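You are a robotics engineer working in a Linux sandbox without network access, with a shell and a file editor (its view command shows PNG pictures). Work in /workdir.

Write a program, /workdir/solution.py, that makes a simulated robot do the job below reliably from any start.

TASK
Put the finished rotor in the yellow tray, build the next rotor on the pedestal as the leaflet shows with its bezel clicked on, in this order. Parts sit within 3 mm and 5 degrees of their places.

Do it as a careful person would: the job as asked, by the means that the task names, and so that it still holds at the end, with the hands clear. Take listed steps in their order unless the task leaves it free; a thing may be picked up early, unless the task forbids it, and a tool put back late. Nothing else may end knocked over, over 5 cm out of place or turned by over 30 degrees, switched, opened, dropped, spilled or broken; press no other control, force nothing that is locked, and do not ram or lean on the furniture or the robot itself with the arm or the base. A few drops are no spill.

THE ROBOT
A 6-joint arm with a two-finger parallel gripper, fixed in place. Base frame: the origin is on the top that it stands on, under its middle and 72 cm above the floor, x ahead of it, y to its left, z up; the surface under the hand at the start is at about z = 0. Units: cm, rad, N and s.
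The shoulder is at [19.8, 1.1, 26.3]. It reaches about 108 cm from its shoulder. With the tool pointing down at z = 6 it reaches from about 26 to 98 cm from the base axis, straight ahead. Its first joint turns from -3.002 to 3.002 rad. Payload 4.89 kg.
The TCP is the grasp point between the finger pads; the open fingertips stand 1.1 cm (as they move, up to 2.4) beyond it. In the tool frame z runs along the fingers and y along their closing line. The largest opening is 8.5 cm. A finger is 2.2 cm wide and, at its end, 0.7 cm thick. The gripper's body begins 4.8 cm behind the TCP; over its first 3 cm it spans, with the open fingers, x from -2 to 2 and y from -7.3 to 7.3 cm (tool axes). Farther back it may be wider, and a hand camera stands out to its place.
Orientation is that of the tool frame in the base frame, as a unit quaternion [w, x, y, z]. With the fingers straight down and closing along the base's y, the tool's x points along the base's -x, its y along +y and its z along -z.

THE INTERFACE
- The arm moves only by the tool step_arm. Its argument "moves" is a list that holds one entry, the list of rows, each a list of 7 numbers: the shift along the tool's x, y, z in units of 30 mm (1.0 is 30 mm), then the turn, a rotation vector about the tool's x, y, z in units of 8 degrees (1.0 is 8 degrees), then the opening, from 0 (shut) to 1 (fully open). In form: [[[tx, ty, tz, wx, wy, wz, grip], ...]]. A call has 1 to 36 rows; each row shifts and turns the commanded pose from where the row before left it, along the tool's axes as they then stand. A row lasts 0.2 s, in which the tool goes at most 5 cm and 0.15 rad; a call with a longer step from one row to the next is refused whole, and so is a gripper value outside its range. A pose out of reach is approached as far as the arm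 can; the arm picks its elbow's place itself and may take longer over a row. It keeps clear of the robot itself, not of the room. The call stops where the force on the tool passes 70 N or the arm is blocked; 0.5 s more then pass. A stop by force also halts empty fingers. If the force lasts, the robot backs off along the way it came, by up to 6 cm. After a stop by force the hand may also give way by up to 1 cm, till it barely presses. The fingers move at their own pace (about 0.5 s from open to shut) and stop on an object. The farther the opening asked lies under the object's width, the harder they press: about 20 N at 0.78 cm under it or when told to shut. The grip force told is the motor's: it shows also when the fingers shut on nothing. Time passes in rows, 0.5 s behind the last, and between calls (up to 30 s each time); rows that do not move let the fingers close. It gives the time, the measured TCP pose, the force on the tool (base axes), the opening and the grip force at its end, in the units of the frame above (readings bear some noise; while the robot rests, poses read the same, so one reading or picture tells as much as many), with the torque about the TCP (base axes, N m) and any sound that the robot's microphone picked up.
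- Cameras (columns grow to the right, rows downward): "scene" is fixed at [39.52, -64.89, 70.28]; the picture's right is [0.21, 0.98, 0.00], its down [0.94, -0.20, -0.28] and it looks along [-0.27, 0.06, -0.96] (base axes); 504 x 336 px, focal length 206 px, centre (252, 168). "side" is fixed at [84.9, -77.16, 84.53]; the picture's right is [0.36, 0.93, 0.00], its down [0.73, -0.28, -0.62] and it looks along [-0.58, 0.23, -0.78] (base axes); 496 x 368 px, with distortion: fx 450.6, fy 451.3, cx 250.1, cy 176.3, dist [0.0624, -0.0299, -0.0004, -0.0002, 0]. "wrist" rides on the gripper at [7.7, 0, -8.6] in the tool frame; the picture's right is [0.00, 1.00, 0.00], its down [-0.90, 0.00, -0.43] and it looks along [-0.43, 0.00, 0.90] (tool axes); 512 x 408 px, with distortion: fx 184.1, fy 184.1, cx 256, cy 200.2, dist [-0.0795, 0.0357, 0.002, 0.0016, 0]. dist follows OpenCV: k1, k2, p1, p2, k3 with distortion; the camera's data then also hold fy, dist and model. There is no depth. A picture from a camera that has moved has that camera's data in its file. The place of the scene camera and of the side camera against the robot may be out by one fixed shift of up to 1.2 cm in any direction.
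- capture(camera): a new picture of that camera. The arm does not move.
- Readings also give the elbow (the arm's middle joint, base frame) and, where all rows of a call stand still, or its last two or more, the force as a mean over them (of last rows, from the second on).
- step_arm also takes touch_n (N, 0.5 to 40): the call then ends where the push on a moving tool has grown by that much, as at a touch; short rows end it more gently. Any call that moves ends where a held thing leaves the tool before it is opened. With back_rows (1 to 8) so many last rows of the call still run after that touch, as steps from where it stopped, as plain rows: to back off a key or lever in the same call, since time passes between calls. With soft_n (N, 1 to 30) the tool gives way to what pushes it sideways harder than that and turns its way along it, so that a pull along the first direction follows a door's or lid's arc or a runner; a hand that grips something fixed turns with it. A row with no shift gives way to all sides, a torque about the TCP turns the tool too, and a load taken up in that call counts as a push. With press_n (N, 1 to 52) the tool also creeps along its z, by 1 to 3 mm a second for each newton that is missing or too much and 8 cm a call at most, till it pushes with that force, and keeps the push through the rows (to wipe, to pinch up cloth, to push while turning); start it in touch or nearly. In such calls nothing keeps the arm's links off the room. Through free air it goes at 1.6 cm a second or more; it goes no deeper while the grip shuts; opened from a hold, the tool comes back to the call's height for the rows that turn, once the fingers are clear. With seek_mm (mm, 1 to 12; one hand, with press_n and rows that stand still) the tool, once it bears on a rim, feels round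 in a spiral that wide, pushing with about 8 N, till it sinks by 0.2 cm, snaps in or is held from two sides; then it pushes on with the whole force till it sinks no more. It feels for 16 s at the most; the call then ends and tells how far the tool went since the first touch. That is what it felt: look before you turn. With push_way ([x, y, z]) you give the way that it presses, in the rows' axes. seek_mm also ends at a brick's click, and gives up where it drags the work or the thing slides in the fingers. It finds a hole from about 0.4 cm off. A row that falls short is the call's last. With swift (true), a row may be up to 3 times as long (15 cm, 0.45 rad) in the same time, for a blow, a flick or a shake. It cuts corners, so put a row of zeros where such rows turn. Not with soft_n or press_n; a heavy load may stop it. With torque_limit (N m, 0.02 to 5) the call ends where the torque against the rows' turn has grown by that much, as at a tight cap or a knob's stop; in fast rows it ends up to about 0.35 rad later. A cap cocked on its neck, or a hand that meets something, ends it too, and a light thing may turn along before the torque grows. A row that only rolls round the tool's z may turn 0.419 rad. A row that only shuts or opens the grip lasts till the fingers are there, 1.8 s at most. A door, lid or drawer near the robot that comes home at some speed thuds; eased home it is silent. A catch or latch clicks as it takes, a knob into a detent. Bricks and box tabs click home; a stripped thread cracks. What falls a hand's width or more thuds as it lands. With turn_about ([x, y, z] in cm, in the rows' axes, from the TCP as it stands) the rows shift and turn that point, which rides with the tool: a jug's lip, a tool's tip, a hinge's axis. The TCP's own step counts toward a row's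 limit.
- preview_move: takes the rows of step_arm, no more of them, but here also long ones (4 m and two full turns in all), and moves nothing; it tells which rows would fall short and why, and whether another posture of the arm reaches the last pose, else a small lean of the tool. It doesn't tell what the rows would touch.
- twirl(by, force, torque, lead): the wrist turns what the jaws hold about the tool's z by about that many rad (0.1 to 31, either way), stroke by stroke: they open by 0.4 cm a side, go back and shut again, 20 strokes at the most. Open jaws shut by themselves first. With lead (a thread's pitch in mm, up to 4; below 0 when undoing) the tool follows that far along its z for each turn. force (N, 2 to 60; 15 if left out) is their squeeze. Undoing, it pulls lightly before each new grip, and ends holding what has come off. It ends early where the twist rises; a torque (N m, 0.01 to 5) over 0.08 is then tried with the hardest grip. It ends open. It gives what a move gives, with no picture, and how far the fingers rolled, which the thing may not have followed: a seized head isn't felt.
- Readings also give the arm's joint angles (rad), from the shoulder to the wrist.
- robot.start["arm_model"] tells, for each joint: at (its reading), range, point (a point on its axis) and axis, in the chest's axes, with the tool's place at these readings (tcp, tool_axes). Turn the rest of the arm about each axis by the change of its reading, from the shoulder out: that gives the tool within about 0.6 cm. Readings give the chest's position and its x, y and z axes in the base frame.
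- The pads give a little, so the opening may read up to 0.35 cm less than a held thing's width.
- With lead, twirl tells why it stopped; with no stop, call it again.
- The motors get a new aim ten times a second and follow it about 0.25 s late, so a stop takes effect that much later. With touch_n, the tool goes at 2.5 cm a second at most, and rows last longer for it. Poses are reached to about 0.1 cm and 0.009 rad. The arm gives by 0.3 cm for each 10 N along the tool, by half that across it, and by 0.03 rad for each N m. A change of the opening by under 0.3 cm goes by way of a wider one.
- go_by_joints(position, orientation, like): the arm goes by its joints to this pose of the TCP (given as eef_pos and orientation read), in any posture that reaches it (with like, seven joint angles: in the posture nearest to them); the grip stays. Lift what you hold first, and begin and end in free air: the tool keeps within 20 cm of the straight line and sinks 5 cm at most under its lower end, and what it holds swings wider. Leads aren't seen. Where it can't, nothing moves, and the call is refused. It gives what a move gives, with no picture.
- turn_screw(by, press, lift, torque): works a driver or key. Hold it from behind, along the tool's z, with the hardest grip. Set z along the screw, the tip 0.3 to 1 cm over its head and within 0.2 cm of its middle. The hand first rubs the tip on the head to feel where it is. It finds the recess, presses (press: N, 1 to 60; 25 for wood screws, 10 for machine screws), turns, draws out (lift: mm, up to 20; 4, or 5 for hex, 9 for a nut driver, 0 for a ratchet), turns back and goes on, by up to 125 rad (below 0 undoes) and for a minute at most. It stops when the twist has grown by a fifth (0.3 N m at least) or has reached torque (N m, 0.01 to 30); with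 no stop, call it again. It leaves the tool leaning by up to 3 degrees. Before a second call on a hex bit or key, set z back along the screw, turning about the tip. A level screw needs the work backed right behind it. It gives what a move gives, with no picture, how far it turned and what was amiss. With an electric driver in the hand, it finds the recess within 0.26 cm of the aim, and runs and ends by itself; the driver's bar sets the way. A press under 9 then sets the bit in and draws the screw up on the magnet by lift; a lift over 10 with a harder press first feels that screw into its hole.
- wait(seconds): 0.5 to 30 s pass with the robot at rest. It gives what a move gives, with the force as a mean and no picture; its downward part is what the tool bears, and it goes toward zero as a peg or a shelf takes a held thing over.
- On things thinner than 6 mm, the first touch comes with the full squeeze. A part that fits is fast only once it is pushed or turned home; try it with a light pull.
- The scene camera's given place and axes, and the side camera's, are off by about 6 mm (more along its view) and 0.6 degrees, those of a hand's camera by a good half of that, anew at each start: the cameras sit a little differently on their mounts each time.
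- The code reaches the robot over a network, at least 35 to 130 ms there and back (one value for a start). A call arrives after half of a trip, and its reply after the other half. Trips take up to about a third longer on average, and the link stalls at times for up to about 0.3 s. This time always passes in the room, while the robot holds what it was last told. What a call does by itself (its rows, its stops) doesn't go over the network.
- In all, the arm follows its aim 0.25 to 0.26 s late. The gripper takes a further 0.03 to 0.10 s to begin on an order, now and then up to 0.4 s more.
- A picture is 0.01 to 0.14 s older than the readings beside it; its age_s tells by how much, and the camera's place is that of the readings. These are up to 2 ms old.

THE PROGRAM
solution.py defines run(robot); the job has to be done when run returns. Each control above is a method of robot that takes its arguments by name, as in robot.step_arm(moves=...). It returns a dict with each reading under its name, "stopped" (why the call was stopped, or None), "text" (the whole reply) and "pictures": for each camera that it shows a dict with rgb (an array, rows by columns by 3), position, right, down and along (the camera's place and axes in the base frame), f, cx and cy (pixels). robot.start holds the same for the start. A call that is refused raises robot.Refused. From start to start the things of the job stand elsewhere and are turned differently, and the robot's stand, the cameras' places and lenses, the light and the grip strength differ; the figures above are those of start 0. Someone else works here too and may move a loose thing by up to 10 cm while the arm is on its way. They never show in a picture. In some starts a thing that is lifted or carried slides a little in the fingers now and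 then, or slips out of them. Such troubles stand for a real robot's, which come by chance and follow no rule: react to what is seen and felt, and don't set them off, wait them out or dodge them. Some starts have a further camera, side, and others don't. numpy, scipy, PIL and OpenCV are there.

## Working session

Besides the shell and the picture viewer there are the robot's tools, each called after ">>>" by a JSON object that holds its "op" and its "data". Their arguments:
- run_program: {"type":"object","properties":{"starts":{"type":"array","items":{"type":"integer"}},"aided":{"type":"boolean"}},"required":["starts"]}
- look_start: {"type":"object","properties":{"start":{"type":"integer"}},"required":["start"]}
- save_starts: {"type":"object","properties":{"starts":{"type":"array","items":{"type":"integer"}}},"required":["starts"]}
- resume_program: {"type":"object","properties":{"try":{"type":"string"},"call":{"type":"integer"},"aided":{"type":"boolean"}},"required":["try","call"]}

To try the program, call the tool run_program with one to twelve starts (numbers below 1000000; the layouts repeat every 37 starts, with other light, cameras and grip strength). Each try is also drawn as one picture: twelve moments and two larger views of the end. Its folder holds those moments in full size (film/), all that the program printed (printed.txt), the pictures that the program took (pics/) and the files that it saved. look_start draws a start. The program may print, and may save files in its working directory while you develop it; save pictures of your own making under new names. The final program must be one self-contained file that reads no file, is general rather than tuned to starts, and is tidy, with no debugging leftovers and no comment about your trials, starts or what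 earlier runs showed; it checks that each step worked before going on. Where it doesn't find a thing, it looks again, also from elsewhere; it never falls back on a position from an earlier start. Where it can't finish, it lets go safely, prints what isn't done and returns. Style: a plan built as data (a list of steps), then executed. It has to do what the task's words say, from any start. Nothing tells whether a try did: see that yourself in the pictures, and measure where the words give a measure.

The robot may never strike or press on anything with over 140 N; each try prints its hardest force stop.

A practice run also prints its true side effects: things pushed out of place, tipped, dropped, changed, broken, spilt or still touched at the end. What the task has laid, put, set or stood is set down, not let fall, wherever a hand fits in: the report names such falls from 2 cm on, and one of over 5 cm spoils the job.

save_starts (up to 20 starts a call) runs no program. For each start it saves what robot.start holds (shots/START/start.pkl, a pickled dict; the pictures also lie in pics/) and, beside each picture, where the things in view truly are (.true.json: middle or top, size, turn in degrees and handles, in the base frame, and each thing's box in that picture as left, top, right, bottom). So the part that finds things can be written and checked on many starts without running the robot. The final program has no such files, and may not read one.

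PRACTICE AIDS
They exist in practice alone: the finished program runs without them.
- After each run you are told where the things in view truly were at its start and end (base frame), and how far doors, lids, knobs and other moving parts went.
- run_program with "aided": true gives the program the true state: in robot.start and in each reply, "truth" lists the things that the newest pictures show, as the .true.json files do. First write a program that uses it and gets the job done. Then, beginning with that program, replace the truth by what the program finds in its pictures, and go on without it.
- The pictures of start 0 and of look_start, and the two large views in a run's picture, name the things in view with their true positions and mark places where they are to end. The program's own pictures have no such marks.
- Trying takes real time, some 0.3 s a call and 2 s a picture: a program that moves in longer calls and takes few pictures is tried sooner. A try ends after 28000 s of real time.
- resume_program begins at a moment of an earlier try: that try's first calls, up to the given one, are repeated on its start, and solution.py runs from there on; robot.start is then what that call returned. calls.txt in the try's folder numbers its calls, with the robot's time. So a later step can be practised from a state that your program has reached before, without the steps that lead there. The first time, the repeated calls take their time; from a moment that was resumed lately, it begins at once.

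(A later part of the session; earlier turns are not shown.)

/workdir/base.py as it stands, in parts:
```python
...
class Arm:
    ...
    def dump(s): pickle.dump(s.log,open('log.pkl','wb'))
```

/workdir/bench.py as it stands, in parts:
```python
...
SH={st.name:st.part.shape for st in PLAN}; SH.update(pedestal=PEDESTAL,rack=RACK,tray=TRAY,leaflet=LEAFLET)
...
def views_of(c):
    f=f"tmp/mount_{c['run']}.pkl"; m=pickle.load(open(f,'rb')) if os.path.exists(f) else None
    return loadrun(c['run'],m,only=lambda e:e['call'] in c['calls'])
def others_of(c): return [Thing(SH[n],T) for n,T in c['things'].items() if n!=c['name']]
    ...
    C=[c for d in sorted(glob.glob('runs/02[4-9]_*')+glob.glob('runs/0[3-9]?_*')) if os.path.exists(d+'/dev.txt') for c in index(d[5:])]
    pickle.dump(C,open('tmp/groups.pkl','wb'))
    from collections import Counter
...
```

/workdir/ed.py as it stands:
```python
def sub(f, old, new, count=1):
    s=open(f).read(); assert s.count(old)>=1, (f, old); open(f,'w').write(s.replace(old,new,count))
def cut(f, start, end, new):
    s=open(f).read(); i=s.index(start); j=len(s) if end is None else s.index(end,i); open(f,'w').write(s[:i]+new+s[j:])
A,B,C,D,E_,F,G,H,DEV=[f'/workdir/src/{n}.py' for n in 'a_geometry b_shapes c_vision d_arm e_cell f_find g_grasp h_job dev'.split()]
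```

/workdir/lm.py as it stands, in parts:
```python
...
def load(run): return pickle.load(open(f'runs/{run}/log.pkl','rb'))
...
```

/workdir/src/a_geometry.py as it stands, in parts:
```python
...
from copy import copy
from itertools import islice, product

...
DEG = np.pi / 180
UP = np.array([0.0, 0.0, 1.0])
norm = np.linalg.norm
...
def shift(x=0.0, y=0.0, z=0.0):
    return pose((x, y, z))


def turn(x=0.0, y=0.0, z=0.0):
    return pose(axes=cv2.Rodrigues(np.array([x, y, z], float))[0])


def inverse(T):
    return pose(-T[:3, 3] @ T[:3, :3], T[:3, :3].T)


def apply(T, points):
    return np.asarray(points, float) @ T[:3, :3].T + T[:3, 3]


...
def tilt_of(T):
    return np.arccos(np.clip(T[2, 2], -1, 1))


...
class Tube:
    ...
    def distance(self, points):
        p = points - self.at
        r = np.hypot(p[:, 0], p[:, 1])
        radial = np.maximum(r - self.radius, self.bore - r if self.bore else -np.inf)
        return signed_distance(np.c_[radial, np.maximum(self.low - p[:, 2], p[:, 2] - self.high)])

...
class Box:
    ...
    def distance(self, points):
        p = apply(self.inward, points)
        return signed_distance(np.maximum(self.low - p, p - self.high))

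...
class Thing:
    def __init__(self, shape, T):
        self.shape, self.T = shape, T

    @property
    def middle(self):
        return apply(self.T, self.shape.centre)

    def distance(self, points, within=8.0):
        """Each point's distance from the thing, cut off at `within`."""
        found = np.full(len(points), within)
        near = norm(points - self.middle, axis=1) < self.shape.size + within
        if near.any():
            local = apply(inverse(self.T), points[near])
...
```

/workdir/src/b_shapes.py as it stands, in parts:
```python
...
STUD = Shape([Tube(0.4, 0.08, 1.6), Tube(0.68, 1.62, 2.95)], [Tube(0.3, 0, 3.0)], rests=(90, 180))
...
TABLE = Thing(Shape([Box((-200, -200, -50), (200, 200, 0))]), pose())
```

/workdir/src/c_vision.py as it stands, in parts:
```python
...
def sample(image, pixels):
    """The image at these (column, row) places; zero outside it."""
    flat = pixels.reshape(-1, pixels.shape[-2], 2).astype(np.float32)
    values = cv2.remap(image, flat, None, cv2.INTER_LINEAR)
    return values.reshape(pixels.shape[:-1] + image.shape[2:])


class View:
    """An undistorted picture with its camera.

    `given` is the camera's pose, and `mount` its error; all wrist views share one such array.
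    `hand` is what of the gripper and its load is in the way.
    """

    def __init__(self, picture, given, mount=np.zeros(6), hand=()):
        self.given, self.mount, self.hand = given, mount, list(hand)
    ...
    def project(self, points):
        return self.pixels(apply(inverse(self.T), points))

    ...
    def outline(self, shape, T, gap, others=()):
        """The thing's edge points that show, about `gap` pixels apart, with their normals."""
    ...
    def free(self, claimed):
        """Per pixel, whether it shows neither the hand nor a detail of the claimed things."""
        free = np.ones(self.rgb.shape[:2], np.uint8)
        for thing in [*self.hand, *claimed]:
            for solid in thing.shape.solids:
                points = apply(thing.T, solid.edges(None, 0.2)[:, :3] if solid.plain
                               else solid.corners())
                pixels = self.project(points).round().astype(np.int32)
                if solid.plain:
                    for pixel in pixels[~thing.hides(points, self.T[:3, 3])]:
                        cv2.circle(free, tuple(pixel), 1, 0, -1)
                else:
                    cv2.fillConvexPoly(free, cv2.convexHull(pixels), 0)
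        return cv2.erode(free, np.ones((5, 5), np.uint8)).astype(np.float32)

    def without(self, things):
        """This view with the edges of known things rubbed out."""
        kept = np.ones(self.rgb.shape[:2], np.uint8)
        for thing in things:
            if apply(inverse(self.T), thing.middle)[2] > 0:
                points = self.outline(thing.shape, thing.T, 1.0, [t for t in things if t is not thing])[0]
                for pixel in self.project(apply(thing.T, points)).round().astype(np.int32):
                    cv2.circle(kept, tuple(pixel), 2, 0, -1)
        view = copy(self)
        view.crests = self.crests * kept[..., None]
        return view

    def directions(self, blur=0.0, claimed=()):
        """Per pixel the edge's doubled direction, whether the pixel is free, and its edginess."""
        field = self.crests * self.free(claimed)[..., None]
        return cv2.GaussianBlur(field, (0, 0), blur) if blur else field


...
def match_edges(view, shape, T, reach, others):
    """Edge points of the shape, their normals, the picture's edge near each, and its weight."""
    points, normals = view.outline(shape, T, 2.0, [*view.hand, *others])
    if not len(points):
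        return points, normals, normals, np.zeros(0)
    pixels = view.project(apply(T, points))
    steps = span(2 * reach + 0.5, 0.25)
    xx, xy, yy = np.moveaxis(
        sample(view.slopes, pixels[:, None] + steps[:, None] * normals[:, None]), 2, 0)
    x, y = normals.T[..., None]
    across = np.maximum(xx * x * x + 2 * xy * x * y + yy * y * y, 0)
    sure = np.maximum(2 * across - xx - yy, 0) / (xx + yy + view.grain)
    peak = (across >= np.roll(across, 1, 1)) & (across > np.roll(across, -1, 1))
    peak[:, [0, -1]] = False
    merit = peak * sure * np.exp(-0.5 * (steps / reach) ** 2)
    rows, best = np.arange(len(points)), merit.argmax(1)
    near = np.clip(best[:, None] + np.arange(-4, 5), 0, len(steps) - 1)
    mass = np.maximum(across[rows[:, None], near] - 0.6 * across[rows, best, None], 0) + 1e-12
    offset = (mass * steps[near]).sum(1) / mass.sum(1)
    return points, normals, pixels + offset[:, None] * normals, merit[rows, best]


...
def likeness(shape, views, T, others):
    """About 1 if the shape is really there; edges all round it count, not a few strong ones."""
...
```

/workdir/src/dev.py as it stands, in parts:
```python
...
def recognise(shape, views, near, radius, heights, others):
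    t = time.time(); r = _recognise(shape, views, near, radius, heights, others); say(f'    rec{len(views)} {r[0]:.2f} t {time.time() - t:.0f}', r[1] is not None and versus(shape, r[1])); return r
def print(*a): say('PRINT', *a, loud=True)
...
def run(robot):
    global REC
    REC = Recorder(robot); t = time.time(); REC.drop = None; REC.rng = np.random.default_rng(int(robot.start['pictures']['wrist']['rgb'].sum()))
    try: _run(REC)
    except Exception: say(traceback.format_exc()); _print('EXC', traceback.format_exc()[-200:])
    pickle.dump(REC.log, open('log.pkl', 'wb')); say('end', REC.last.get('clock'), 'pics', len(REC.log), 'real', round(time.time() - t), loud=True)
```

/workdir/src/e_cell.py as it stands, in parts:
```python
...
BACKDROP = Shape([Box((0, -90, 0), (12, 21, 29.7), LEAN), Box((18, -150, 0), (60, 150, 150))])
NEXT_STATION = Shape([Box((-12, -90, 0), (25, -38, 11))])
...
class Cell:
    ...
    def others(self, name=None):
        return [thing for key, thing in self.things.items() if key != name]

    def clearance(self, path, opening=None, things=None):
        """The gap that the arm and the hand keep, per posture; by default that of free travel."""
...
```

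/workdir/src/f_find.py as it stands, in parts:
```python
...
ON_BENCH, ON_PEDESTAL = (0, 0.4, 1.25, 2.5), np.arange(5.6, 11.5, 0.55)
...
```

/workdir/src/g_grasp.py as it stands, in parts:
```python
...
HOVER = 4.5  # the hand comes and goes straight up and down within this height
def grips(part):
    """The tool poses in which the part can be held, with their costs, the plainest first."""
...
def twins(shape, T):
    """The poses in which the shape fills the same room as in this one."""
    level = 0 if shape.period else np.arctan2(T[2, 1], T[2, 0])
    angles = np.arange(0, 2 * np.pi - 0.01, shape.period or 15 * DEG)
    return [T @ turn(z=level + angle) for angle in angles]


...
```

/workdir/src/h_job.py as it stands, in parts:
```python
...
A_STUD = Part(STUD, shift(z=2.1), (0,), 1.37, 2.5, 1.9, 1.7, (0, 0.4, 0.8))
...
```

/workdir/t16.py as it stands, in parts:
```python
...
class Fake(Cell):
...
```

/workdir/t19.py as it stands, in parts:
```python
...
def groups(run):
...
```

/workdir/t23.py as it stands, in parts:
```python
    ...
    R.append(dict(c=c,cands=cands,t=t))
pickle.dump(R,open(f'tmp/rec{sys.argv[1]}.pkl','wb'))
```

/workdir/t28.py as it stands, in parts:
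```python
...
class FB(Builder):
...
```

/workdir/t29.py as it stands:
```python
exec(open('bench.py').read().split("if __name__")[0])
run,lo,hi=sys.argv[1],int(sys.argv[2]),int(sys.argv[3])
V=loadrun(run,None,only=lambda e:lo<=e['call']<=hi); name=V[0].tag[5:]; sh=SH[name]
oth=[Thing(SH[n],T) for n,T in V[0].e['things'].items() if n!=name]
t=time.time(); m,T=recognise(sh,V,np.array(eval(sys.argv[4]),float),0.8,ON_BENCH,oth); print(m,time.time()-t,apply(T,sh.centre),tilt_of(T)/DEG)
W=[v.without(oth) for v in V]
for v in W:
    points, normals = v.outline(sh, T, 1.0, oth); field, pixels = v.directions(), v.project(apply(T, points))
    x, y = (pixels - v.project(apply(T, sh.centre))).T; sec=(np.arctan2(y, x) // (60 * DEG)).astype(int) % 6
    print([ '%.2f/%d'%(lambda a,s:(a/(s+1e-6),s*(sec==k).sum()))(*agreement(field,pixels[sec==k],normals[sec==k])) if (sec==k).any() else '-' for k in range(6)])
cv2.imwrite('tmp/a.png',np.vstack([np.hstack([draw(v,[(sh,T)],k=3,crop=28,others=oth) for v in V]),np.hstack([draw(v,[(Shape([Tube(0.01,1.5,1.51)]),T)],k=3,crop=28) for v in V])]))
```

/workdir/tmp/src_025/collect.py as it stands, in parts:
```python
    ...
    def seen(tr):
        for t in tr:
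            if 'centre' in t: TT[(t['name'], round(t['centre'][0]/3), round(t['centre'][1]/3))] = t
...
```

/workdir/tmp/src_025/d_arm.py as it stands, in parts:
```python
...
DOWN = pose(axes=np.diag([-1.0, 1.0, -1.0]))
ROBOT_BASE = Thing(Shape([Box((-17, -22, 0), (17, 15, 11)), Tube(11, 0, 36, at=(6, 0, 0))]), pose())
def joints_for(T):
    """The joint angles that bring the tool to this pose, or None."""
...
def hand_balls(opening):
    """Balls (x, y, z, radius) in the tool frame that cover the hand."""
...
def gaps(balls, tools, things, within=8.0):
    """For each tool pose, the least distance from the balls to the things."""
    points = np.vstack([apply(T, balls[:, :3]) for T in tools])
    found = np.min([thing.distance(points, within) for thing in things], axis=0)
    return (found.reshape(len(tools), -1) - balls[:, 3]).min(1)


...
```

>>> {"op": "run_program", "data": {"starts": [7,5,24,34,11,26,32,1,2,3,6,10], "aided": true}}

```text
start 7: the program ran to its end; ended at 1696 s after 662 calls; force stops 0; side effects: none; picture: runs/028_start7/film.png
truly, at the start (base frame, cm): finished rotor middle [60.7, 29.8, 9.5], turned -135.0 degrees; yellow tray top [68.4, 48.8, 0.4], turned 117.0 degrees; aluminium sleeve middle [39.9, 28.2, 2.1], turned 73.0 degrees; moulded carrier middle [58.9, 15.1, 2.4], turned 85.0 degrees; drive stud middle [77.3, 35.5, 1.5], turned -49.0 degrees; drive stud middle [53.8, 39.3, 1.5], turned -13.0 degrees; drive stud middle [61.7, 38.5, 1.2], turned -26.0 degrees; steel hub middle [82.4, 42.8, 2.2], turned 77.0 degrees; tabbed bezel middle [89.2, 57.0, 1.4], turned -93.0 degrees; leaflet middle [79.3, 6.7, 13.3], turned -139.0 degrees; filter bowl middle [38.7, -7.6, 4.7], turned -135.0 degrees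; baffle nut middle [29.6, 1.6, 0.8], turned -135.0 degrees
truly, at the end (base frame, cm): finished rotor middle [68.5, 48.5, 4.3], turned 177.0 degrees; yellow tray top [68.4, 48.8, 0.4], turned 117.0 degrees; aluminium sleeve middle [60.7, 29.8, 7.7], turned 69.0 degrees; moulded carrier middle [60.7, 29.8, 8.7], turned 105.0 degrees; drive stud middle [77.3, 35.5, 1.5], turned -49.0 degrees; drive stud middle [59.5, 32.7, 8.2], turned 89.0 degrees; drive stud middle [61.7, 38.5, 1.2], turned -26.0 degrees; steel hub middle [82.4, 42.8, 2.2], turned 77.0 degrees; tabbed bezel middle [89.2, 57.0, 1.4], turned -93.0 degrees; yellow tray middle [68.4, 48.8, 1.0], turned 117.0 degrees; leaflet middle [79.3, 6.7, 13.3], turned -139.0 degrees
[265] INJECT first stud 7 [61.6  29.29 19.54]
[268] PRINT first stud: the move was injected
[440] PRINT first stud: the hand cannot get at it
[661] PRINT Stopped: the first stud is not in sight. Not done: first stud, second stud, third stud, hub, bezel.
[662] end 1695.6 pics 293 real 3389

start 5: the program ran to its end; ended at 2539 s after 1005 calls; force stops 0; side effects: none; picture: runs/028_start5/film.png
truly, at the start (base frame, cm): finished rotor middle [54.0, -26.8, 9.5], turned -180.0 degrees; yellow tray top [74.1, -22.3, 0.4], turned 87.0 degrees; aluminium sleeve middle [52.1, -5.5, 2.1], turned -4.0 degrees; moulded carrier middle [34.7, -35.9, 2.4], turned 163.0 degrees; drive stud middle [63.0, -33.3, 1.5], turned -69.0 degrees; drive stud middle [52.9, -14.1, 1.5], turned -132.0 degrees; drive stud middle [43.9, -43.3, 1.5], turned -109.0 degrees; steel hub middle [57.6, -34.8, 2.2], turned -33.0 degrees; tabbed bezel middle [94.5, -32.7, 1.4], turned -176.0 degrees; leaflet middle [49.6, -58.5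, 13.3], turned 178.0 degrees; filter bowl middle [12.0, -37.8, 4.7], turned 180.0 degrees; leaflet middle [-5.0, -58.2, 13.3], turned 180.0 degrees
truly, at the end (base frame, cm): finished rotor middle [74.0, -22.2, 4.3], turned -123.0 degrees; yellow tray top [74.1, -22.3, 0.4], turned 87.0 degrees; aluminium sleeve middle [54.0, -26.9, 7.7], turned -27.0 degrees; moulded carrier middle [54.0, -26.9, 8.7], turned 179.0 degrees; drive stud middle [64.9, -29.4, 0.7], turned -148.0 degrees; drive stud middle [56.5, -25.5, 9.1], turned -72.0 degrees; drive stud middle [43.9, -43.3, 1.5], turned -109.0 degrees; steel hub middle [57.6, -34.8, 2.2], turned -33.0 degrees; tabbed bezel middle [94.5, -32.7, 1.4], turned -176.0 degrees; yellow tray middle [74.1, -22.3, 1.0], turned 87.0 degrees; leaflet middle [49.6, -58.5, 13.3], turned 178.0 degrees
[158] INJECT sleeve 8 [ 50.68 -30.2   13.97]
[161] PRINT sleeve: the move was injected
[177] PRINT carrier: it is no longer where it was
[267] INJECT second stud 0 [ 59.46 -30.96  15.36]
[270] PRINT second stud: the move was injected
[520] PRINT second stud: the hand cannot get at it
[778] PRINT second stud: the hand cannot get at it
[1004] PRINT Stopped: the second stud is not in sight. Not done: second stud, third stud, hub, bezel.
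[1005] end 2538.7 pics 446 real 4356

start 24: the program did not end by itself; ended at 212 s after 115 calls; force stops 0; side effects: none; picture: runs/028_start24/film.png
truly, at the start (base frame, cm): finished rotor middle [74.0, -26.8, 9.5], turned -180.0 degrees; yellow tray top [88.8, -25.9, 0.4], turned 92.0 degrees; aluminium sleeve middle [60.3, -17.6, 2.1], turned -153.0 degrees; moulded carrier middle [49.5, -39.7, 2.4], turned -81.0 degrees; drive stud middle [72.6, -42.3, 1.5], turned 151.0 degrees; drive stud middle [62.7, -37.5, 1.5], turned 12.0 degrees; drive stud middle [58.5, -31.9, 1.5], turned 150.0 degrees; steel hub middle [72.8, -19.5, 2.2], turned -178.0 degrees; tabbed bezel middle [107.9, -19.6, 1.4], turned -58.0 degrees; baffle nut middle [32.0, -24.8, 0.8], turned 180.0 degrees
truly, at the end (base frame, cm): finished rotor middle [74.0, -26.8, 9.5], turned -180.0 degrees; yellow tray top [88.8, -25.9, 0.4], turned 92.0 degrees; aluminium sleeve middle [60.3, -17.6, 2.1], turned -153.0 degrees; moulded carrier middle [49.5, -39.7, 2.4], turned -81.0 degrees; drive stud middle [72.6, -42.3, 1.5], turned 151.0 degrees; drive stud middle [62.7, -37.5, 1.5], turned 12.0 degrees; drive stud middle [58.5, -31.9, 1.5], turned 150.0 degrees; steel hub middle [72.8, -19.5, 2.2], turned -178.0 degrees; tabbed bezel middle [107.9, -19.6, 1.4], turned -58.0 degrees; yellow tray middle [88.8, -25.9, 1.0], turned 92.0 degrees; leaflet middle [78.0, -58.2, 13.3], turned 180.0 degrees

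start 34: the program ran to its end; ended at 1484 s after 651 calls; force stops 0; side effects: none; picture: runs/028_start34/film.png
truly, at the start (base frame, cm): finished rotor middle [59.0, -26.8, 9.5], turned 180.0 degrees; yellow tray top [78.7, -20.2, 0.4], turned -33.0 degrees; aluminium sleeve middle [38.3, -38.0, 2.1], turned -30.0 degrees; moulded carrier middle [55.2, -37.6, 2.4], turned -106.0 degrees; drive stud middle [92.5, -51.3, 1.5], turned 74.0 degrees; drive stud middle [57.5, -17.3, 1.5], turned -122.0 degrees; drive stud middle [82.2, -38.1, 1.5], turned 110.0 degrees; steel hub middle [76.0, -36.2, 1.6], turned -115.0 degrees; tabbed bezel middle [98.5, -21.3, 1.4], turned 70.0 degrees; filter bowl middle [17.0, -37.8, 4.7], turned 180.0 degrees; leaflet middle [0.0, -58.2, 13.3], turned 180.0 degrees; baffle nut middle [17.0, -24.8, 0.8], turned 180.0 degrees; clogged element middle [-14.0, -38.8, 2.0], turned 180.0 degrees
truly, at the end (base frame, cm): finished rotor middle [78.6, -20.2, 4.3], turned -154.0 degrees; yellow tray top [78.7, -20.2, 0.4], turned -33.0 degrees; aluminium sleeve middle [59.0, -26.8, 7.7], turned 3.0 degrees; moulded carrier middle [59.0, -26.9, 8.7], turned -60.0 degrees; drive stud middle [92.5, -51.3, 1.5], turned 74.0 degrees; drive stud middle [59.0, -29.8, 9.1], turned -168.0 degrees; drive stud middle [82.2, -38.1, 1.5], turned 110.0 degrees; steel hub middle [76.0, -36.2, 1.6], turned -115.0 degrees; tabbed bezel middle [98.5, -21.3, 1.4], turned 70.0 degrees; leaflet middle [66.8, -57.1, 13.3], turned -177.0 degrees
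[158] PRINT sleeve: it is no longer where it was
[256] PRINT second stud: the hand cannot get at it
[274] PRINT second stud: the hand cannot get at it
[284] PRINT second stud: the hand cannot get at it
[294] PRINT second stud: the hand cannot get at it
[360] PRINT second stud: the hand cannot get at it
[474] PRINT second stud: the hand cannot get at it
[484] PRINT second stud: the hand cannot get at it
[650] PRINT second stud: there is no place to look from
[651] PRINT Stopped: no success with the second stud. Not done: second stud, third stud, hub, bezel.
[651] end 1483.6 pics 275 real 3172

start 11: the program ran to its end; ended at 1147 s after 603 calls; force stops 0; side effects: none; picture: runs/028_start11/film.png
truly, at the start (base frame, cm): finished rotor middle [21.8, 54.0, 9.5], turned -90.0 degrees; yellow tray top [21.0, 69.9, 0.4], turned 105.0 degrees; aluminium sleeve middle [6.3, 40.0, 2.1], turned -149.0 degrees; moulded carrier middle [33.1, 47.6, 2.4], turned -85.0 degrees; drive stud middle [18.6, 99.1, 1.5], turned 45.0 degrees; drive stud middle [16.2, 47.6, 1.4], turned -45.0 degrees; drive stud middle [26.6, 31.3, 1.5], turned 82.0 degrees; steel hub middle [2.6, 63.4, 2.2], turned 177.0 degrees; tabbed bezel middle [32.0, 97.2, 1.4], turned 21.0 degrees; leaflet middle [52.8, 54.2, 13.3], turned -93.0 degrees; filter bowl middle [32.8, 12.0, 4.7], turned -90.0 degrees
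truly, at the end (base frame, cm): finished rotor middle [21.1, 69.9, 4.3], turned -75.0 degrees; yellow tray top [21.0, 69.9, 0.4], turned 105.0 degrees; aluminium sleeve middle [21.8, 54.0, 7.7], turned -149.0 degrees; moulded carrier middle [21.8, 54.0, 8.7], turned -89.0 degrees; drive stud middle [20.3, 56.5, 9.1], turned 63.0 degrees; drive stud middle [24.7, 54.0, 9.1], turned 35.0 degrees; drive stud middle [20.4, 51.5, 9.1], turned 50.0 degrees; steel hub middle [21.8, 54.0, 11.3], turned 161.0 degrees; tabbed bezel middle [21.8, 54.0, 11.0], turned 30.0 degrees; yellow tray middle [21.0, 69.9, 1.0], turned 105.0 degrees; leaflet middle [52.8, 54.2, 13.3], turned -93.0 degrees
[261] INJECT second stud 3 [24.81 44.18 15.57]
[264] PRINT second stud: the move was injected
[494] PRINT hub: it has left the hand
[558] INJECT bezel 37 [22.77 49.2  17.4 ]
[561] PRINT bezel: the move was injected
[603] end 1147.0 pics 170 real 2134

start 26: the simulator could not run this start; take another

start 32: the simulator could not run this start; take another

start 1: the program ran to its end; ended at 2626 s after 1134 calls; force stops 0; side effects: none; picture: runs/028_start1/film.png
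truly, at the start (base frame, cm): finished rotor middle [59.0, -26.8, 9.5], turned -180.0 degrees; yellow tray top [78.0, -25.8, 0.4], turned 180.0 degrees; aluminium sleeve middle [36.1, -6.6, 2.1], turned -112.0 degrees; moulded carrier middle [43.2, -32.0, 2.4], turned 128.0 degrees; drive stud middle [63.0, -37.6, 1.5], turned -120.0 degrees; drive stud middle [60.7, -42.2, 1.5], turned 136.0 degrees; drive stud middle [57.8, -14.0, 1.5], turned 19.0 degrees; steel hub middle [65.9, -15.4, 2.2], turned 20.0 degrees; tabbed bezel middle [99.1, -25.7, 1.4], turned -52.0 degrees; yellow tray middle [78.0, -25.8, 1.0], turned 180.0 degrees; leaflet middle [63.0, -58.6, 13.3], turned 180.0 degrees
truly, at the end (base frame, cm): finished rotor middle [78.0, -25.8, 4.3], turned -90.0 degrees; yellow tray top [78.0, -25.8, 0.4], turned 180.0 degrees; aluminium sleeve middle [59.0, -26.8, 7.7], turned -91.0 degrees; moulded carrier middle [59.0, -26.8, 8.7], turned 180.0 degrees; drive stud middle [56.6, -25.4, 9.1], turned -58.0 degrees; drive stud middle [59.0, -29.7, 9.1], turned 92.0 degrees; drive stud middle [61.5, -25.4, 9.1], turned 89.0 degrees; steel hub middle [59.0, -26.8, 11.3], turned 9.0 degrees; tabbed bezel middle [59.0, -26.8, 11.0], turned -180.0 degrees; yellow tray middle [78.0, -25.8, 1.0], turned 180.0 degrees; leaflet middle [63.0, -58.6, 13.3], turned 180.0 degrees
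[123] INJECT finished rotor 0 [ 64.65 -27.42  17.5 ]
[126] PRINT finished rotor: the move was injected
[217] PRINT sleeve: it is no longer where it was
[251] INJECT sleeve 8 [ 57.7  -13.32  13.69]
[254] PRINT sleeve: the move was injected
[336] INJECT first stud 6 [ 60.79 -22.32  17.75]
[339] PRINT first stud: the move was injected
[538]    ! step_arm stopped in row 24: the held thing left the tool; the commanded pose is   [79.52, -3.89, 14.02] [0.9, 0.6, 0.3] 0.0
[541] PRINT first stud: the move was stopped in row 24: the held thing left the tool; the commanded pose is now the measured one
[702] INJECT second stud 3 [ 56.49 -25.47  20.19]
[705] PRINT second stud: the move was injected
[755]    ! step_arm stopped in row 11: the held thing left the tool; the commanded pose is   [56.99, -37.28, 11.0] [-0.7, 0.0, 0.1] 0.03
[758] PRINT second stud: the move was stopped in row 11: the held thing left the tool; the commanded pose is now the measured one
[1049] INJECT hub 1 [ 62.18 -22.45  16.88]
[1052] PRINT hub: the move was injected
[1134] end 2626.2 pics 379 real 4209

start 2: the program ran to its end; ended at 2257 s after 882 calls; force stops 0; side effects: none; picture: runs/028_start2/film.png
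truly, at the start (base frame, cm): finished rotor middle [54.0, -26.8, 9.5], turned -180.0 degrees; yellow tray top [73.0, -25.8, 0.4], turned 180.0 degrees; aluminium sleeve middle [36.9, -18.8, 2.1], turned -78.0 degrees; moulded carrier middle [30.1, -36.4, 2.4], turned -143.0 degrees; drive stud middle [45.2, -37.4, 1.5], turned -64.0 degrees; drive stud middle [88.6, -22.5, 1.5], turned -48.0 degrees; drive stud middle [56.0, -33.3, 1.5], turned 100.0 degrees; steel hub middle [65.1, -44.5, 2.2], turned -74.0 degrees; tabbed bezel middle [90.7, -45.9, 1.4], turned 19.0 degrees; leaflet middle [56.7, -58.5, 13.3], turned -180.0 degrees; filter bowl middle [12.0, -37.8, 4.7], turned 180.0 degrees
truly, at the end (base frame, cm): finished rotor middle [72.9, -26.1, 4.3], turned 151.0 degrees; yellow tray top [73.0, -25.8, 0.4], turned -180.0 degrees; aluminium sleeve middle [54.0, -26.8, 7.7], turned -10.0 degrees; moulded carrier middle [54.0, -26.8, 8.7], turned 60.0 degrees; drive stud middle [63.1, -31.3, 0.7], turned -30.0 degrees; drive stud middle [56.5, -25.4, 9.1], turned 18.0 degrees; drive stud middle [56.0, -33.3, 1.5], turned 100.0 degrees; steel hub middle [65.1, -44.5, 2.2], turned -74.0 degrees; tabbed bezel middle [90.7, -45.9, 1.4], turned 19.0 degrees; yellow tray middle [73.0, -25.8, 1.0], turned -180.0 degrees; leaflet middle [56.8, -58.6, 13.3], turned -180.0 degrees
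[229] INJECT carrier 12 [ 47.5  -31.17  18.91]
[232] PRINT carrier: the move was injected
[304] PRINT second stud: it is no longer where it was
[480] INJECT second stud 0 [ 51.87 -45.02  16.01]
[483] PRINT second stud: the move was injected
[637] PRINT second stud: the hand cannot get at it
[671] PRINT second stud: the hand cannot get at it
[881] PRINT Stopped: the second stud is not in sight. Not done: second stud, third stud, hub, bezel.
[882] end 2256.9 pics 387 real 4193

start 3: the simulator could not run this start; take another

start 6: the program ran to its end; ended at 1192 s after 638 calls; force stops 0; side effects: none; picture: runs/028_start6/film.png
truly, at the start (base frame, cm): finished rotor middle [54.0, -26.8, 9.5], turned -180.0 degrees; yellow tray top [74.9, -27.3, 0.4], turned -106.0 degrees; aluminium sleeve middle [54.9, -7.0, 2.1], turned -93.0 degrees; moulded carrier middle [40.8, -34.7, 2.4], turned -76.0 degrees; drive stud middle [62.4, -16.8, 1.5], turned -36.0 degrees; drive stud middle [55.1, -39.9, 1.5], turned 55.0 degrees; drive stud middle [82.8, -42.3, 1.5], turned -58.0 degrees; steel hub middle [26.3, -31.9, 2.2], turned -124.0 degrees; tabbed bezel middle [93.1, -29.4, 1.4], turned 109.0 degrees
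truly, at the end (base frame, cm): finished rotor middle [75.1, -27.4, 4.3], turned -134.0 degrees; yellow tray top [74.9, -27.3, 0.4], turned -106.0 degrees; aluminium sleeve middle [54.0, -26.8, 7.7], turned -102.0 degrees; moulded carrier middle [54.1, -26.8, 8.7], turned -59.0 degrees; drive stud middle [56.6, -25.3, 9.1], turned 102.0 degrees; drive stud middle [54.1, -29.7, 9.1], turned 11.0 degrees; drive stud middle [51.5, -25.4, 9.1], turned 48.0 degrees; steel hub middle [54.1, -26.8, 11.3], turned -94.0 degrees; tabbed bezel middle [54.1, -26.8, 11.0], turned -180.0 degrees; yellow tray middle [74.9, -27.3, 1.0], turned -106.0 degrees; leaflet middle [67.5, -55.8, 13.3], turned 177.0 degrees
[149] PRINT sleeve: it is no longer where it was
[241] INJECT first stud 1 [ 61.02 -19.04  13.97]
[244] PRINT first stud: the move was injected
[356] INJECT second stud 1 [ 77.43 -40.83  14.04]
[359] PRINT second stud: the move was injected
[638] end 1191.9 pics 187 real 2173

start 10: the simulator could not run this start; take another
```

```bash
cd /workdir; free -m; cat /sys/fs/cgroup/memory.max /sys/fs/cgroup/memory.peak /sys/fs/cgroup/memory.events 2>/dev/null; df -h . | tail -1; ls runs | grep 028; tail -n 3 runs/028_start24/dev.txt runs/028_start24/printed.txt | cut -c1-200; for s in 34; do sed -n '/SEAT first/,$p' runs/028_start$s/dev.txt | grep -v "rec4 0.[01]" | sed -E 's/ +/ /g; s/ dyaw.*//' | cut -c1-110 | head -20; grep "find" runs/028_start$s/dev.txt | sed -E 's/ +/ /g; s/ dyaw.*//' | cut -c1-110 | head -8; done
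```

```text
               total        used        free      shared  buff/cache   available
Mem:            3984         321        3702          13         169        3663
Swap:              0           0           0
/dev/vda        252G  3.2G   78G   4% /
028_start1
028_start10
028_start11
028_start2
028_start24
028_start26
028_start3
028_start32
028_start34
028_start5
028_start6
028_start7
==> runs/028_start24/dev.txt <==
[112]     rec4 1.20 t 1 at [ 62.7  -37.47   1.5 ] err [0.   0.03 0.  ] tilt 0.0/0 dyaw 0.0
[112] find third stud at [ 62.7  -37.47   1.5 ] err [0.   0.03 0.  ] tilt 0.0/0 dyaw 0.0
[112] plan finished rotor cost 0.0 tilt 0/0 short 0 t 0 inhand [0.   0.   3.86] to [ 88.53 -26.06   0.4 ] 0

==> runs/028_start24/printed.txt <==
[256] SEAT first stud 0.51 off [0.06 0.01 0.08] tilt 0.0 yaw -0.0 at [ 59.03 -29.79 9.15] err [0.03 0.01 0.05]
[256] plan second stud NONE t 2
[256] plan second stud NONE t 2
[256] plan second stud NONE t 2
[256] plan second stud NONE t 2
[256] plan second stud NONE t 2
[256] PRINT second stud: the hand cannot get at it
[274] rec4 2.06 t 1 at [ 92.49 -51.34 1.5 ] err [-0.01 -0.04 0. ] tilt 0.0/0
[274] find second stud at [ 92.49 -51.34 1.5 ] err [-0.01 -0.04 0. ] tilt 0.0/0
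[274] plan second stud NONE t 4
[274] plan second stud NONE t 2
[274] plan second stud NONE t 2
[274] plan second stud NONE t 2
[274] plan second stud NONE t 2
[274] PRINT second stud: the hand cannot get at it
[284] rec4 2.06 t 0 at [ 92.49 -51.34 1.5 ] err [-0.01 -0.04 0. ] tilt 0.0/0
[284] find second stud at [ 92.49 -51.34 1.5 ] err [-0.01 -0.04 0. ] tilt 0.0/0
[284] plan second stud NONE t 3
[284] plan second stud NONE t 2
[284] plan second stud NONE t 2
[58] find bezel at [ 98.46 -21.26 1.31] err [-0.04 0.04 -0.08] tilt 0.0/0
[67] find sleeve at [ 38.3 -38. 2.1] err [-0. -0. 0.] tilt 0.0/0
[76] find carrier at [ 55.2 -37.6 2.41] err [ 0. -0. 0.01] tilt 0.0/0
[93] find hub at [ 75.98 -36.25 1.61] err [-0.02 -0.05 0.01] tilt 68.5/68
[102] find first stud at [ 57.52 -17.34 1.5 ] err [ 0.02 -0.04 0. ] tilt 0.0/0
[111] find second stud at [ 92.5 -51.34 1.5 ] err [-0. -0.04 0. ] tilt 0.0/0
[120] find third stud at [ 82.2 -38.14 1.5 ] err [-0. -0.04 0. ] tilt 0.0/0
[176] find sleeve at [ 34.06 -46.43 2.1 ] err [-0.04 -0.03 0. ] tilt 0.0/0
```

```bash
cd /workdir && cat > lg.sh <<'E'
#!/bin/bash
# lg.sh run from to
awk -F'[][]' -v a=$2 -v b=$3 '$2+0>=a && $2+0<=b' runs/$1/dev.txt | grep -v "rec4 0.0\|rec4 0.1[0-4]\|rec4 -0\|as much as\|load C\|inserted" | sed -E 's/ +/ /g; s/ dyaw.*//; s/inhand \[[^]]*\]//' | cut -c1-120 | uniq -c | sed -E 's/^ +1 //; s/^ +//'
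E
chmod +x lg.sh; ./lg.sh 028_start5 267 780; echo; ./lg.sh 028_start2 300 680
```

```text
[267] INJECT second stud 0 [ 59.46 -30.96 15.36]
[267] insert TROUBLE the move was injected
[270] PRINT second stud: the move was injected
[288] rec4 0.20 t 6 at [ 64.21 -28.76 1.38] err [-0.69 0.64 0.68] tilt 177.1/90
[296] rec8 0.17 t 10 at [ 64.86 -29.34 0.68] err [-0.04 0.06 -0.02] tilt 90.0/90
[384] rec4 0.20 t 6 at [ 64.21 -28.76 1.38] err [-0.69 0.64 0.68] tilt 176.9/90
[384] rec8 0.17 t 9 at [ 64.87 -29.34 0.68] err [-0.03 0.06 -0.02] tilt 90.0/90
[408] rec4 0.33 t 11 at [ 64.74 -29.42 0.68] err [-0.16 -0.02 -0.02] tilt 90.0/90
[408] rec8 0.23 t 7 at [ 64.84 -29.38 0.68] err [-0.06 0.02 -0.02] tilt 90.0/90
[472] rec4 0.20 t 4 at [ 64.84 -29.37 0.68] err [-0.06 0.03 -0.02] tilt 90.0/90
[480] rec8 0.18 t 6 at [ 64.87 -29.36 0.68] err [-0.03 0.04 -0.02] tilt 90.0/90
[504] rec4 0.43 t 16 at [ 64.79 -29.39 0.68] err [-0.11 0.01 -0.02] tilt 90.0/90
[504] rec8 0.28 t 17 at [ 64.85 -29.37 0.68] err [-0.05 0.03 -0.02] tilt 90.0/90
[520] find second stud at [ 64.85 -29.37 0.68] err [-0.05 0.03 -0.02] tilt 90.0/90
[520] plan second stud NONE t 22
[520] plan second stud NONE t 10
2 [520] plan second stud NONE t 7
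[520] PRINT second stud: the hand cannot get at it
[538] rec4 0.42 t 5 at [ 64.79 -29.4 0.68] err [-0.11 0. -0.02] tilt 90.0/90
[538] rec8 0.28 t 14 at [ 64.85 -29.37 0.68] err [-0.05 0.03 -0.02] tilt 90.0/90
[586] rec4 0.43 t 3 at [ 64.79 -29.39 0.68] err [-0.11 0.01 -0.02] tilt 90.0/90
[586] rec8 0.28 t 6 at [ 64.85 -29.37 0.68] err [-0.05 0.03 -0.02] tilt 90.0/90
[594] rec4 0.19 t 4 at [ 64.84 -29.37 0.68] err [-0.06 0.03 -0.02] tilt 90.0/90
[594] rec8 0.18 t 6 at [ 64.87 -29.36 0.68] err [-0.03 0.04 -0.02] tilt 90.0/90
[634] rec4 0.24 t 5 at [ 64.79 -29.38 0.68] err [-0.11 0.02 -0.02] tilt 90.0/90
[642] rec8 0.21 t 8 at [ 64.79 -29.39 0.68] err [-0.11 0.01 -0.02] tilt 90.0/90
[730] rec4 0.20 t 5 at [ 64.76 -29.39 0.68] err [-0.14 0.01 -0.02] tilt 90.0/90
[738] rec8 0.38 t 8 at [ 64.82 -29.36 0.68] err [-0.08 0.04 -0.02] tilt 90.0/90
[746] rec4 0.30 t 5 at [ 64.85 -29.37 0.68] err [-0.05 0.03 -0.02] tilt 90.0/90
[746] rec8 0.42 t 7 at [ 64.85 -29.35 0.68] err [-0.05 0.05 -0.02] tilt 90.0/90
[778] find second stud at [ 64.85 -29.35 0.68] err [-0.05 0.05 -0.02] tilt 90.0/90
[778] plan second stud NONE t 8
[778] plan second stud NONE t 14
[778] plan second stud NONE t 7
[778] plan second stud NONE t 6
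[778] PRINT second stud: the hand cannot get at it

[301] there second stud [0.02 0.2 ] at [ 45.27 -37.44 1.5 ] err [-7.33 6.76 0.8 ] tilt 0.0/90
[304] PRINT second stud: it is no longer where it was
[322] rec4 0.31 t 5 at [ 52.68 -44.58 0.46] err [ 0.08 -0.38 -0.24] tilt 81.7/90
[330] rec8 0.35 t 7 at [ 52.6 -44.22 0.68] err [ 0. -0.02 -0.02] tilt 90.0/90
[354] rec4 0.41 t 7 at [ 52.82 -44.39 0.68] err [ 0.22 -0.19 -0.02] tilt 90.0/90
[354] rec8 0.35 t 8 at [ 52.86 -44.45 0.68] err [ 0.26 -0.25 -0.02] tilt 90.0/90
[418] rec4 0.32 t 4 at [ 52.81 -44.49 0.68] err [ 0.21 -0.29 -0.02] tilt 90.0/90
[418] rec8 0.36 t 5 at [ 52.6 -44.22 0.68] err [ 0. -0.02 -0.02] tilt 90.0/90
[466] find second stud at [ 52.6 -44.22 0.68] err [ 0. -0.02 -0.02] tilt 90.0/90
[466] plan second stud NONE t 6
[466] plan second stud cost 7.7 tilt 0/0 short 0 t 2  to [57.48 -6.99 0.68] 90
[469] there second stud [0.15 0.15] at [ 52.6 -44.22 0.68] err [ 0. -0.02 -0.02] tilt 90.0/90
[480] INJECT second stud 0 [ 51.87 -45.02 16.01]
[480] insert TROUBLE the move was injected
[483] PRINT second stud: the move was injected
[501] rec4 0.26 t 16 at [ 63.44 -31.69 0.68] err [ 0.34 -0.39 -0.02] tilt 90.0/90
[509] rec8 0.37 t 7 at [ 63.05 -31.36 0.58] err [-0.05 -0.06 -0.12] tilt 84.1/90
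[557] rec4 0.40 t 5 at [ 63.02 -31.35 0.62] err [-0.08 -0.05 -0.08] tilt 84.8/90
[557] rec8 0.42 t 12 at [ 63.04 -31.36 0.59] err [-0.06 -0.06 -0.11] tilt 84.1/90
[597] rec4 0.26 t 6 at [ 63.44 -31.7 0.68] err [ 0.34 -0.4 -0.02] tilt 90.0/90
[597] rec8 0.37 t 17 at [ 63.05 -31.36 0.58] err [-0.05 -0.06 -0.12] tilt 84.1/90
[629] rec4 0.40 t 5 at [ 63.02 -31.34 0.63] err [-0.08 -0.04 -0.07] tilt 85.3/90
[629] rec8 0.42 t 9 at [ 63.04 -31.36 0.59] err [-0.06 -0.06 -0.11] tilt 84.1/90
[637] find second stud at [ 63.04 -31.36 0.59] err [-0.06 -0.06 -0.11] tilt 84.1/90
2 [637] plan second stud NONE t 6
[637] plan second stud NONE t 7
[637] plan second stud NONE t 6
[637] PRINT second stud: the hand cannot get at it
[647] rec4 0.28 t 5 at [ 63.36 -31.73 0.47] err [ 0.26 -0.43 -0.23] tilt 78.9/90
[647] rec8 0.39 t 7 at [ 63.06 -31.34 0.57] err [-0.04 -0.04 -0.13] tilt 85.0/90
[647] rec4 0.41 t 5 at [ 63.02 -31.35 0.61] err [-0.08 -0.05 -0.09] tilt 84.7/90
[647] rec8 0.42 t 11 at [ 63.04 -31.36 0.59] err [-0.06 -0.06 -0.11] tilt 84.1/90
[671] rec4 0.26 t 6 at [ 63.44 -31.7 0.68] err [ 0.34 -0.4 -0.02] tilt 90.0/90
[671] rec8 0.37 t 8 at [ 63.05 -31.36 0.58] err [-0.05 -0.06 -0.12] tilt 84.1/90
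[671] rec4 0.40 t 5 at [ 63.02 -31.34 0.63] err [-0.08 -0.04 -0.07] tilt 85.3/90
[671] rec8 0.42 t 8 at [ 63.04 -31.36 0.59] err [-0.06 -0.06 -0.11] tilt 84.1/90
[671] find second stud at [ 63.04 -31.36 0.59] err [-0.06 -0.06 -0.11] tilt 84.1/90
[671] plan second stud NONE t 6
[671] plan second stud NONE t 7
[671] plan second stud NONE t 6
[671] plan second stud NONE t 7
[671] PRINT second stud: the hand cannot get at it
```

```bash
cd /workdir && python3 - <<'E'
from ed import *
cut(C,"class View:","    @property\n    def T(self)",'''Edges = namedtuple("Edges", "slopes grain crests")


class Image:
    """An undistorted picture."""

    def __init__(self, picture):
        self.focal = np.array([picture["f"], picture.get("fy", picture["f"])])
        self.centre = np.array([picture["cx"], picture["cy"]])
        K = np.vstack([np.c_[np.diag(self.focal), self.centre], UP])
        rgb = np.ascontiguousarray(picture["rgb"])
        maps = cv2.initUndistortRectifyMap(K, np.array(picture.get("dist", [0] * 5), float), None,
                                           K, rgb.shape[1::-1], cv2.CV_32FC1)
        self.rgb = cv2.remap(rgb, *maps, cv2.INTER_CUBIC, borderMode=cv2.BORDER_REPLICATE)

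    @lru_cache(maxsize=12)
    def edges(self):
        """Per pixel the products of the slopes, and on crests the doubled direction and strength."""
        light = cv2.GaussianBlur(np.log(self.rgb.astype(np.float32) + 25), (0, 0), 0.6)
        gx, gy = cv2.Scharr(light, -1, 1, 0) / 32, cv2.Scharr(light, -1, 0, 1) / 32
        xx, xy, yy = ((a * b) @ np.full(3, 1 / 3, np.float32) for a, b in ((gx, gx), (gx, gy), (gy, gy)))
        energy = xx + yy + 1e-9
        grain = 4 * float(np.median(energy)) + 0.015 ** 2
        crest = np.maximum(np.sqrt(energy) - cv2.GaussianBlur(np.sqrt(energy), (0, 0), 2.2), 0)
        crest /= crest + 0.5 * grain ** 0.5
        return Edges(np.dstack([xx, xy, yy]), grain, np.dstack(
            [crest * (xx - yy) / energy, crest * 2 * xy / energy, np.ones_like(crest), crest]))


class View:
    """A picture with its camera.

    `given` is the camera's pose, and `mount` its error; all wrist views share one such array.
    `hand` is what of the gripper and its load is in the way.
    """

    def __init__(self, picture, given, mount=np.zeros(6), hand=()):
        self.given, self.mount, self.hand = given, mount, list(hand)
        self.image = Image(picture)
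        self.rgb, self.focal, self.centre = self.image.rgb, self.image.focal, self.image.centre
        self.kept = np.ones(self.rgb.shape[:2], np.uint8)

''')
sub(C,"""        kept = np.ones(self.rgb.shape[:2], np.uint8)
        for thing in things:""","""        view = copy(self)
        view.kept = self.kept.copy()
        for thing in things:""")
sub(C,"""                    cv2.circle(kept, tuple(pixel), 2, 0, -1)
        view = copy(self)
        view.crests = self.crests * kept[..., None]
""","""                    cv2.circle(view.kept, tuple(pixel), 2, 0, -1)
""")
sub(C,"return cv2.erode(free, np.ones((5, 5), np.uint8)).astype(np.float32)","return cv2.erode(free, np.ones((5, 5), np.uint8)) * self.kept")
sub(C,"field = self.crests * self.free(claimed)[..., None]","crests = self.image.edges().crests\n        field = cv2.bitwise_and(crests, crests, mask=self.free(claimed))")
sub(C,"sample(view.slopes, pixels","sample(edges.slopes, pixels")
sub(C,"(xx + yy + view.grain)","(xx + yy + edges.grain)")
sub(C,"    pixels = view.project(apply(T, points))\n    steps =","    edges, pixels = view.image.edges(), view.project(apply(T, points))\n    steps =")
sub(A,"from itertools","from functools import lru_cache\nfrom itertools")
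sub(DEV,"'real', round(time.time() - t)","'real', round(time.time() - t), 'cpu', round(time.process_time()), 'MB', __import__('resource').getrusage(0).ru_maxrss // 1024")
E
python3 t29.py 027_start7 457 472 "(61.7,38.5,1.2)" | head -1
cat > t30.py <<'E'
exec(open('t28.py').read().split("rng=")[0]); exec(open('bench.py').read().split("if __name__")[0].split('\n',2)[2])
def cell_of(run,call):
    log=pickle.load(open(f'runs/{run}/log.pkl','rb')); e=[e for e in log if e['call']>=call][0]
    c=Fake(); c.things={n:Thing(SH[n],T) for n,T in e['things'].items()}; B=c.things['pedestal'].T
    c.room=[ROBOT_BASE,Thing(BACKDROP,c.things['leaflet'].T),Thing(NEXT_STATION,B)]; return FB(c)
if __name__=='__main__':
    b=cell_of('028_start34',256); th=b.things['second stud']; print(inverse(b.bench)@b.things['leaflet'].T, inverse(b.things['leaflet'].T)@th.T)
    for cost,grip in list(grips(A_STUD))[:1]:
        for T in twins(STUD,th.T)[::2]:
            q=joints_for(T@grip); q2=joints_for(shift(z=HOVER)@T@grip)
            print(q is not None and q2 is not None and (b.clearance([q,q2],2.5,[TABLE]+b.others('second stud')),[gaps(hand_balls(2.5),[T@grip],[r])[0].round(1) for r in b.room]))
E
python3 t30.py
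```

```text
0.2749506993236101 8.420688152313232 [61.706 38.517  1.198] 119.2300021276709
[[ 0.999 -0.051  0.    20.85 ]
 [ 0.051  0.999  0.     7.335]
 [ 0.     0.     1.     0.   ]
 [ 0.     0.     0.     1.   ]] [[ 0.049 -0.999  0.     4.996]
 [ 0.999  0.049  0.    25.948]
 [ 0.     0.     1.     0.   ]
 [ 0.     0.     0.     1.   ]]
False
False
False
False
False
False
False
False
False
False
False
False
```

```bash
cd /workdir && cat > t31.py <<'E'
exec(open('t30.py').read().split("if __name__=='__main__':\n    b=")[0])
b=cell_of('028_start34',256); th=b.things['second stud']; oth=[TABLE]+b.others('second stud')
print({n:(inverse(b.bench)@t.T)[:2,3].round(1) for n,t in b.things.items()})
for p in (20,30,40,50,60,70,-40,-50):
    grip=A_STUD.grip@turn(y=p*DEG)@DOWN@shift(0.3,0,-2.41); o=[]
    for k,T in enumerate(twins(STUD,th.T)):
        q=joints_for(T@grip); q2=joints_for(shift(z=HOVER)@T@grip)
        if q is not None: o.append((k,round(float(b.clearance([q],2.5,oth)[0]),1),q2 is not None,[float(gaps(hand_balls(2.5),[T@grip],[r])[0].round(1)) for r in (b.room[1],b.things['leaflet'])]))
    print(p,o)
E
python3 t31.py
```

```text
{'pedestal': array([0., 0.]), 'leaflet': array([20.9,  7.3]), 'rack': array([14., 15.]), 'tray': array([-6.6, 19.6]), 'bezel': array([-5.6, 39.5]), 'hub': array([11.4, 17.1]), 'second stud': array([24.5, 33.5]), 'third stud': array([11.3, 23.2]), 'finished rotor': array([-6.6, 19.6]), 'sleeve': array([-0.,  0.]), 'carrier': array([ 0.1, -0. ]), 'first stud': array([ 3., -0.])}
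20 []
30 [(8, -1.1, True, [-1.1, -1.1]), (10, -3.3, True, [-3.3, -1.3]), (11, -3.2, True, [-3.2, -2.0]), (12, -2.3, True, [-2.3, -2.3])]
40 [(7, -0.1, True, [-0.1, -0.1]), (8, -0.8, True, [-0.8, -0.6]), (11, -4.1, True, [-4.1, -2.0]), (12, -3.5, True, [-3.5, -2.8]), (13, -5.8, True, [-4.8, -4.1])]
50 [(7, -0.1, True, [-0.1, -0.1]), (8, -1.0, True, [-1.0, -0.8]), (11, -4.8, True, [-4.8, -1.8]), (12, -5.5, True, [-4.9, -3.5]), (13, -8.2, True, [-5.9, -4.0])]
60 [(7, -2.7, True, [-0.0, -0.0]), (8, -1.6, True, [-1.3, -0.8]), (11, -5.5, True, [-5.5, -1.6]), (12, -8.2, True, [-6.1, -4.0]), (13, -11.0, True, [-7.0, -2.8])]
70 [(8, -5.8, True, [-1.4, -0.9]), (11, -7.4, True, [-6.0, -2.3]), (12, -11.4, True, [-6.5, -4.0]), (13, -11.2, True, [-8.3, -1.9])]
-40 [(0, -4.0, True, [-4.0, -3.0]), (1, -6.6, True, [-6.6, -4.1]), (19, -0.1, True, [-0.1, -0.1]), (20, -1.0, True, [-1.0, -0.8]), (21, -2.0, True, [-2.0, -1.1]), (22, -3.2, True, [-3.2, -1.0]), (23, -4.1, True, [-4.1, -1.9])]
-50 [(0, -5.6, True, [-5.3, -3.7]), (1, -8.4, True, [-7.9, -4.0]), (19, -0.1, True, [-0.1, -0.1]), (20, -1.2, True, [-1.2, -0.9]), (21, -1.8, True, [-1.8, -0.9]), (22, -3.6, True, [-3.6, -1.0]), (23, -5.2, True, [-5.2, -1.7])]
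```

```bash
cd /workdir && python3 bench.py && cat > t32.py <<'E'
exec(open('bench.py').read().split("if __name__")[0])
C=pickle.load(open('tmp/groups.pkl','rb')); C=[c for c in C if c['name'].split()[-1] in('stud','hub')]
def kind(c):
    tr=[t for t in c['near'] if c['name'].split()[-1] in t['name'] and not any(n!=c['name'] and norm(apply(T,SH[n].centre)-t['centre'])<0.5 for n,T in c['things'].items())]
    c['tr']=tr; return 'neg' if not tr else 'tip' if tr[0]['tilt']>20 else 'up'
rng=np.random.default_rng(0); seen=set(); S=[]
for c in C:
    k=kind(c); key=(c['run'].split('_')[1],tuple((c['p']/2).round()),k)
    if k=='tip' or (key not in seen and (k=='neg' or rng.random()<0.3)): S.append(c)
    seen.add(key)
from collections import Counter; print(Counter(map(kind,S)),flush=True)
S=S[int(sys.argv[1])::2]; R=[]; _cl=can_lie; CAND=[]
def can_lie(th,oth):
    ok=_cl(th,oth)
    if ok: CAND.append(th.T)
    return ok
for c in S:
    V=views_of(c); sh=SH[c['name']]; CAND.clear(); oth=others_of(c)
    recognise(sh,V,c['p'],1+0.5*sh.size,ON_BENCH,oth); oth=[o for o in oth if o.distance(c['p'][None],25.)[0]<25]; W=[v.without(oth) for v in V]; cands=[]
    for T in CAND:
        F=[]
        for v in W:
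            P,n=v.outline(sh,T,1.0,oth); u=v.project(apply(T,P)); c0=v.project(apply(T,sh.centre)); o=c0.round()-40
            M=np.float32([[1,0,-o[0]],[0,1,-o[1]]]); crop=lambda im:cv2.warpAffine(im,M,(81,81),flags=cv2.INTER_NEAREST)
            F.append(dict(P=P,u=u-o,n=n,c=c0-o,ax=v.project(apply(T,sh.centre+UP))-c0,rgb=crop(v.rgb),free=crop(v.free(())),grain=v.image.edges().grain))
        err=min([norm(apply(T,sh.centre)-t['centre'])+abs(tilt_of(T)/DEG-t['tilt'])/50 for t in c['tr']],default=9)
        cands.append(dict(T=T,s=likeness(sh,W,T,oth),F=F,err=err))
    cands.sort(key=lambda k:-k['s']); cands=cands[:4]+[k for k in cands[4:] if k['err']<0.35][:2]
    R.append(dict(c=c,cands=cands,kind=kind(c)))
pickle.dump(R,open(f'tmp/rec{sys.argv[1]}.pkl','wb'))
E
(OMP_NUM_THREADS=1 python3 t32.py 0 & OMP_NUM_THREADS=1 python3 t32.py 1; wait)
```

```text
Traceback (most recent call last):
  File "/workdir/bench.py", line 24, in <module>
    C=[c for d in sorted(glob.glob('runs/02[4-9]_*')+glob.glob('runs/0[3-9]?_*')) if os.path.exists(d+'/dev.txt') for c in index(d[5:])]
                                                                                                                           ~~~~~^^^^^^^
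  File "/workdir/bench.py", line 7, in index
    log=pickle.load(open(f'runs/{run}/log.pkl','rb')); out=[]; i=0
                    ~~~~^^^^^^^^^^^^^^^^^^^^^^^^^^^^
FileNotFoundError: [Errno 2] No such file or directory: 'runs/028_start10/log.pkl'
python3.13: can't open file '/workdir/t32.py': [Errno 2] No such file or directory
python3.13: can't open file '/workdir/t32.py': [Errno 2] No such file or directory
```

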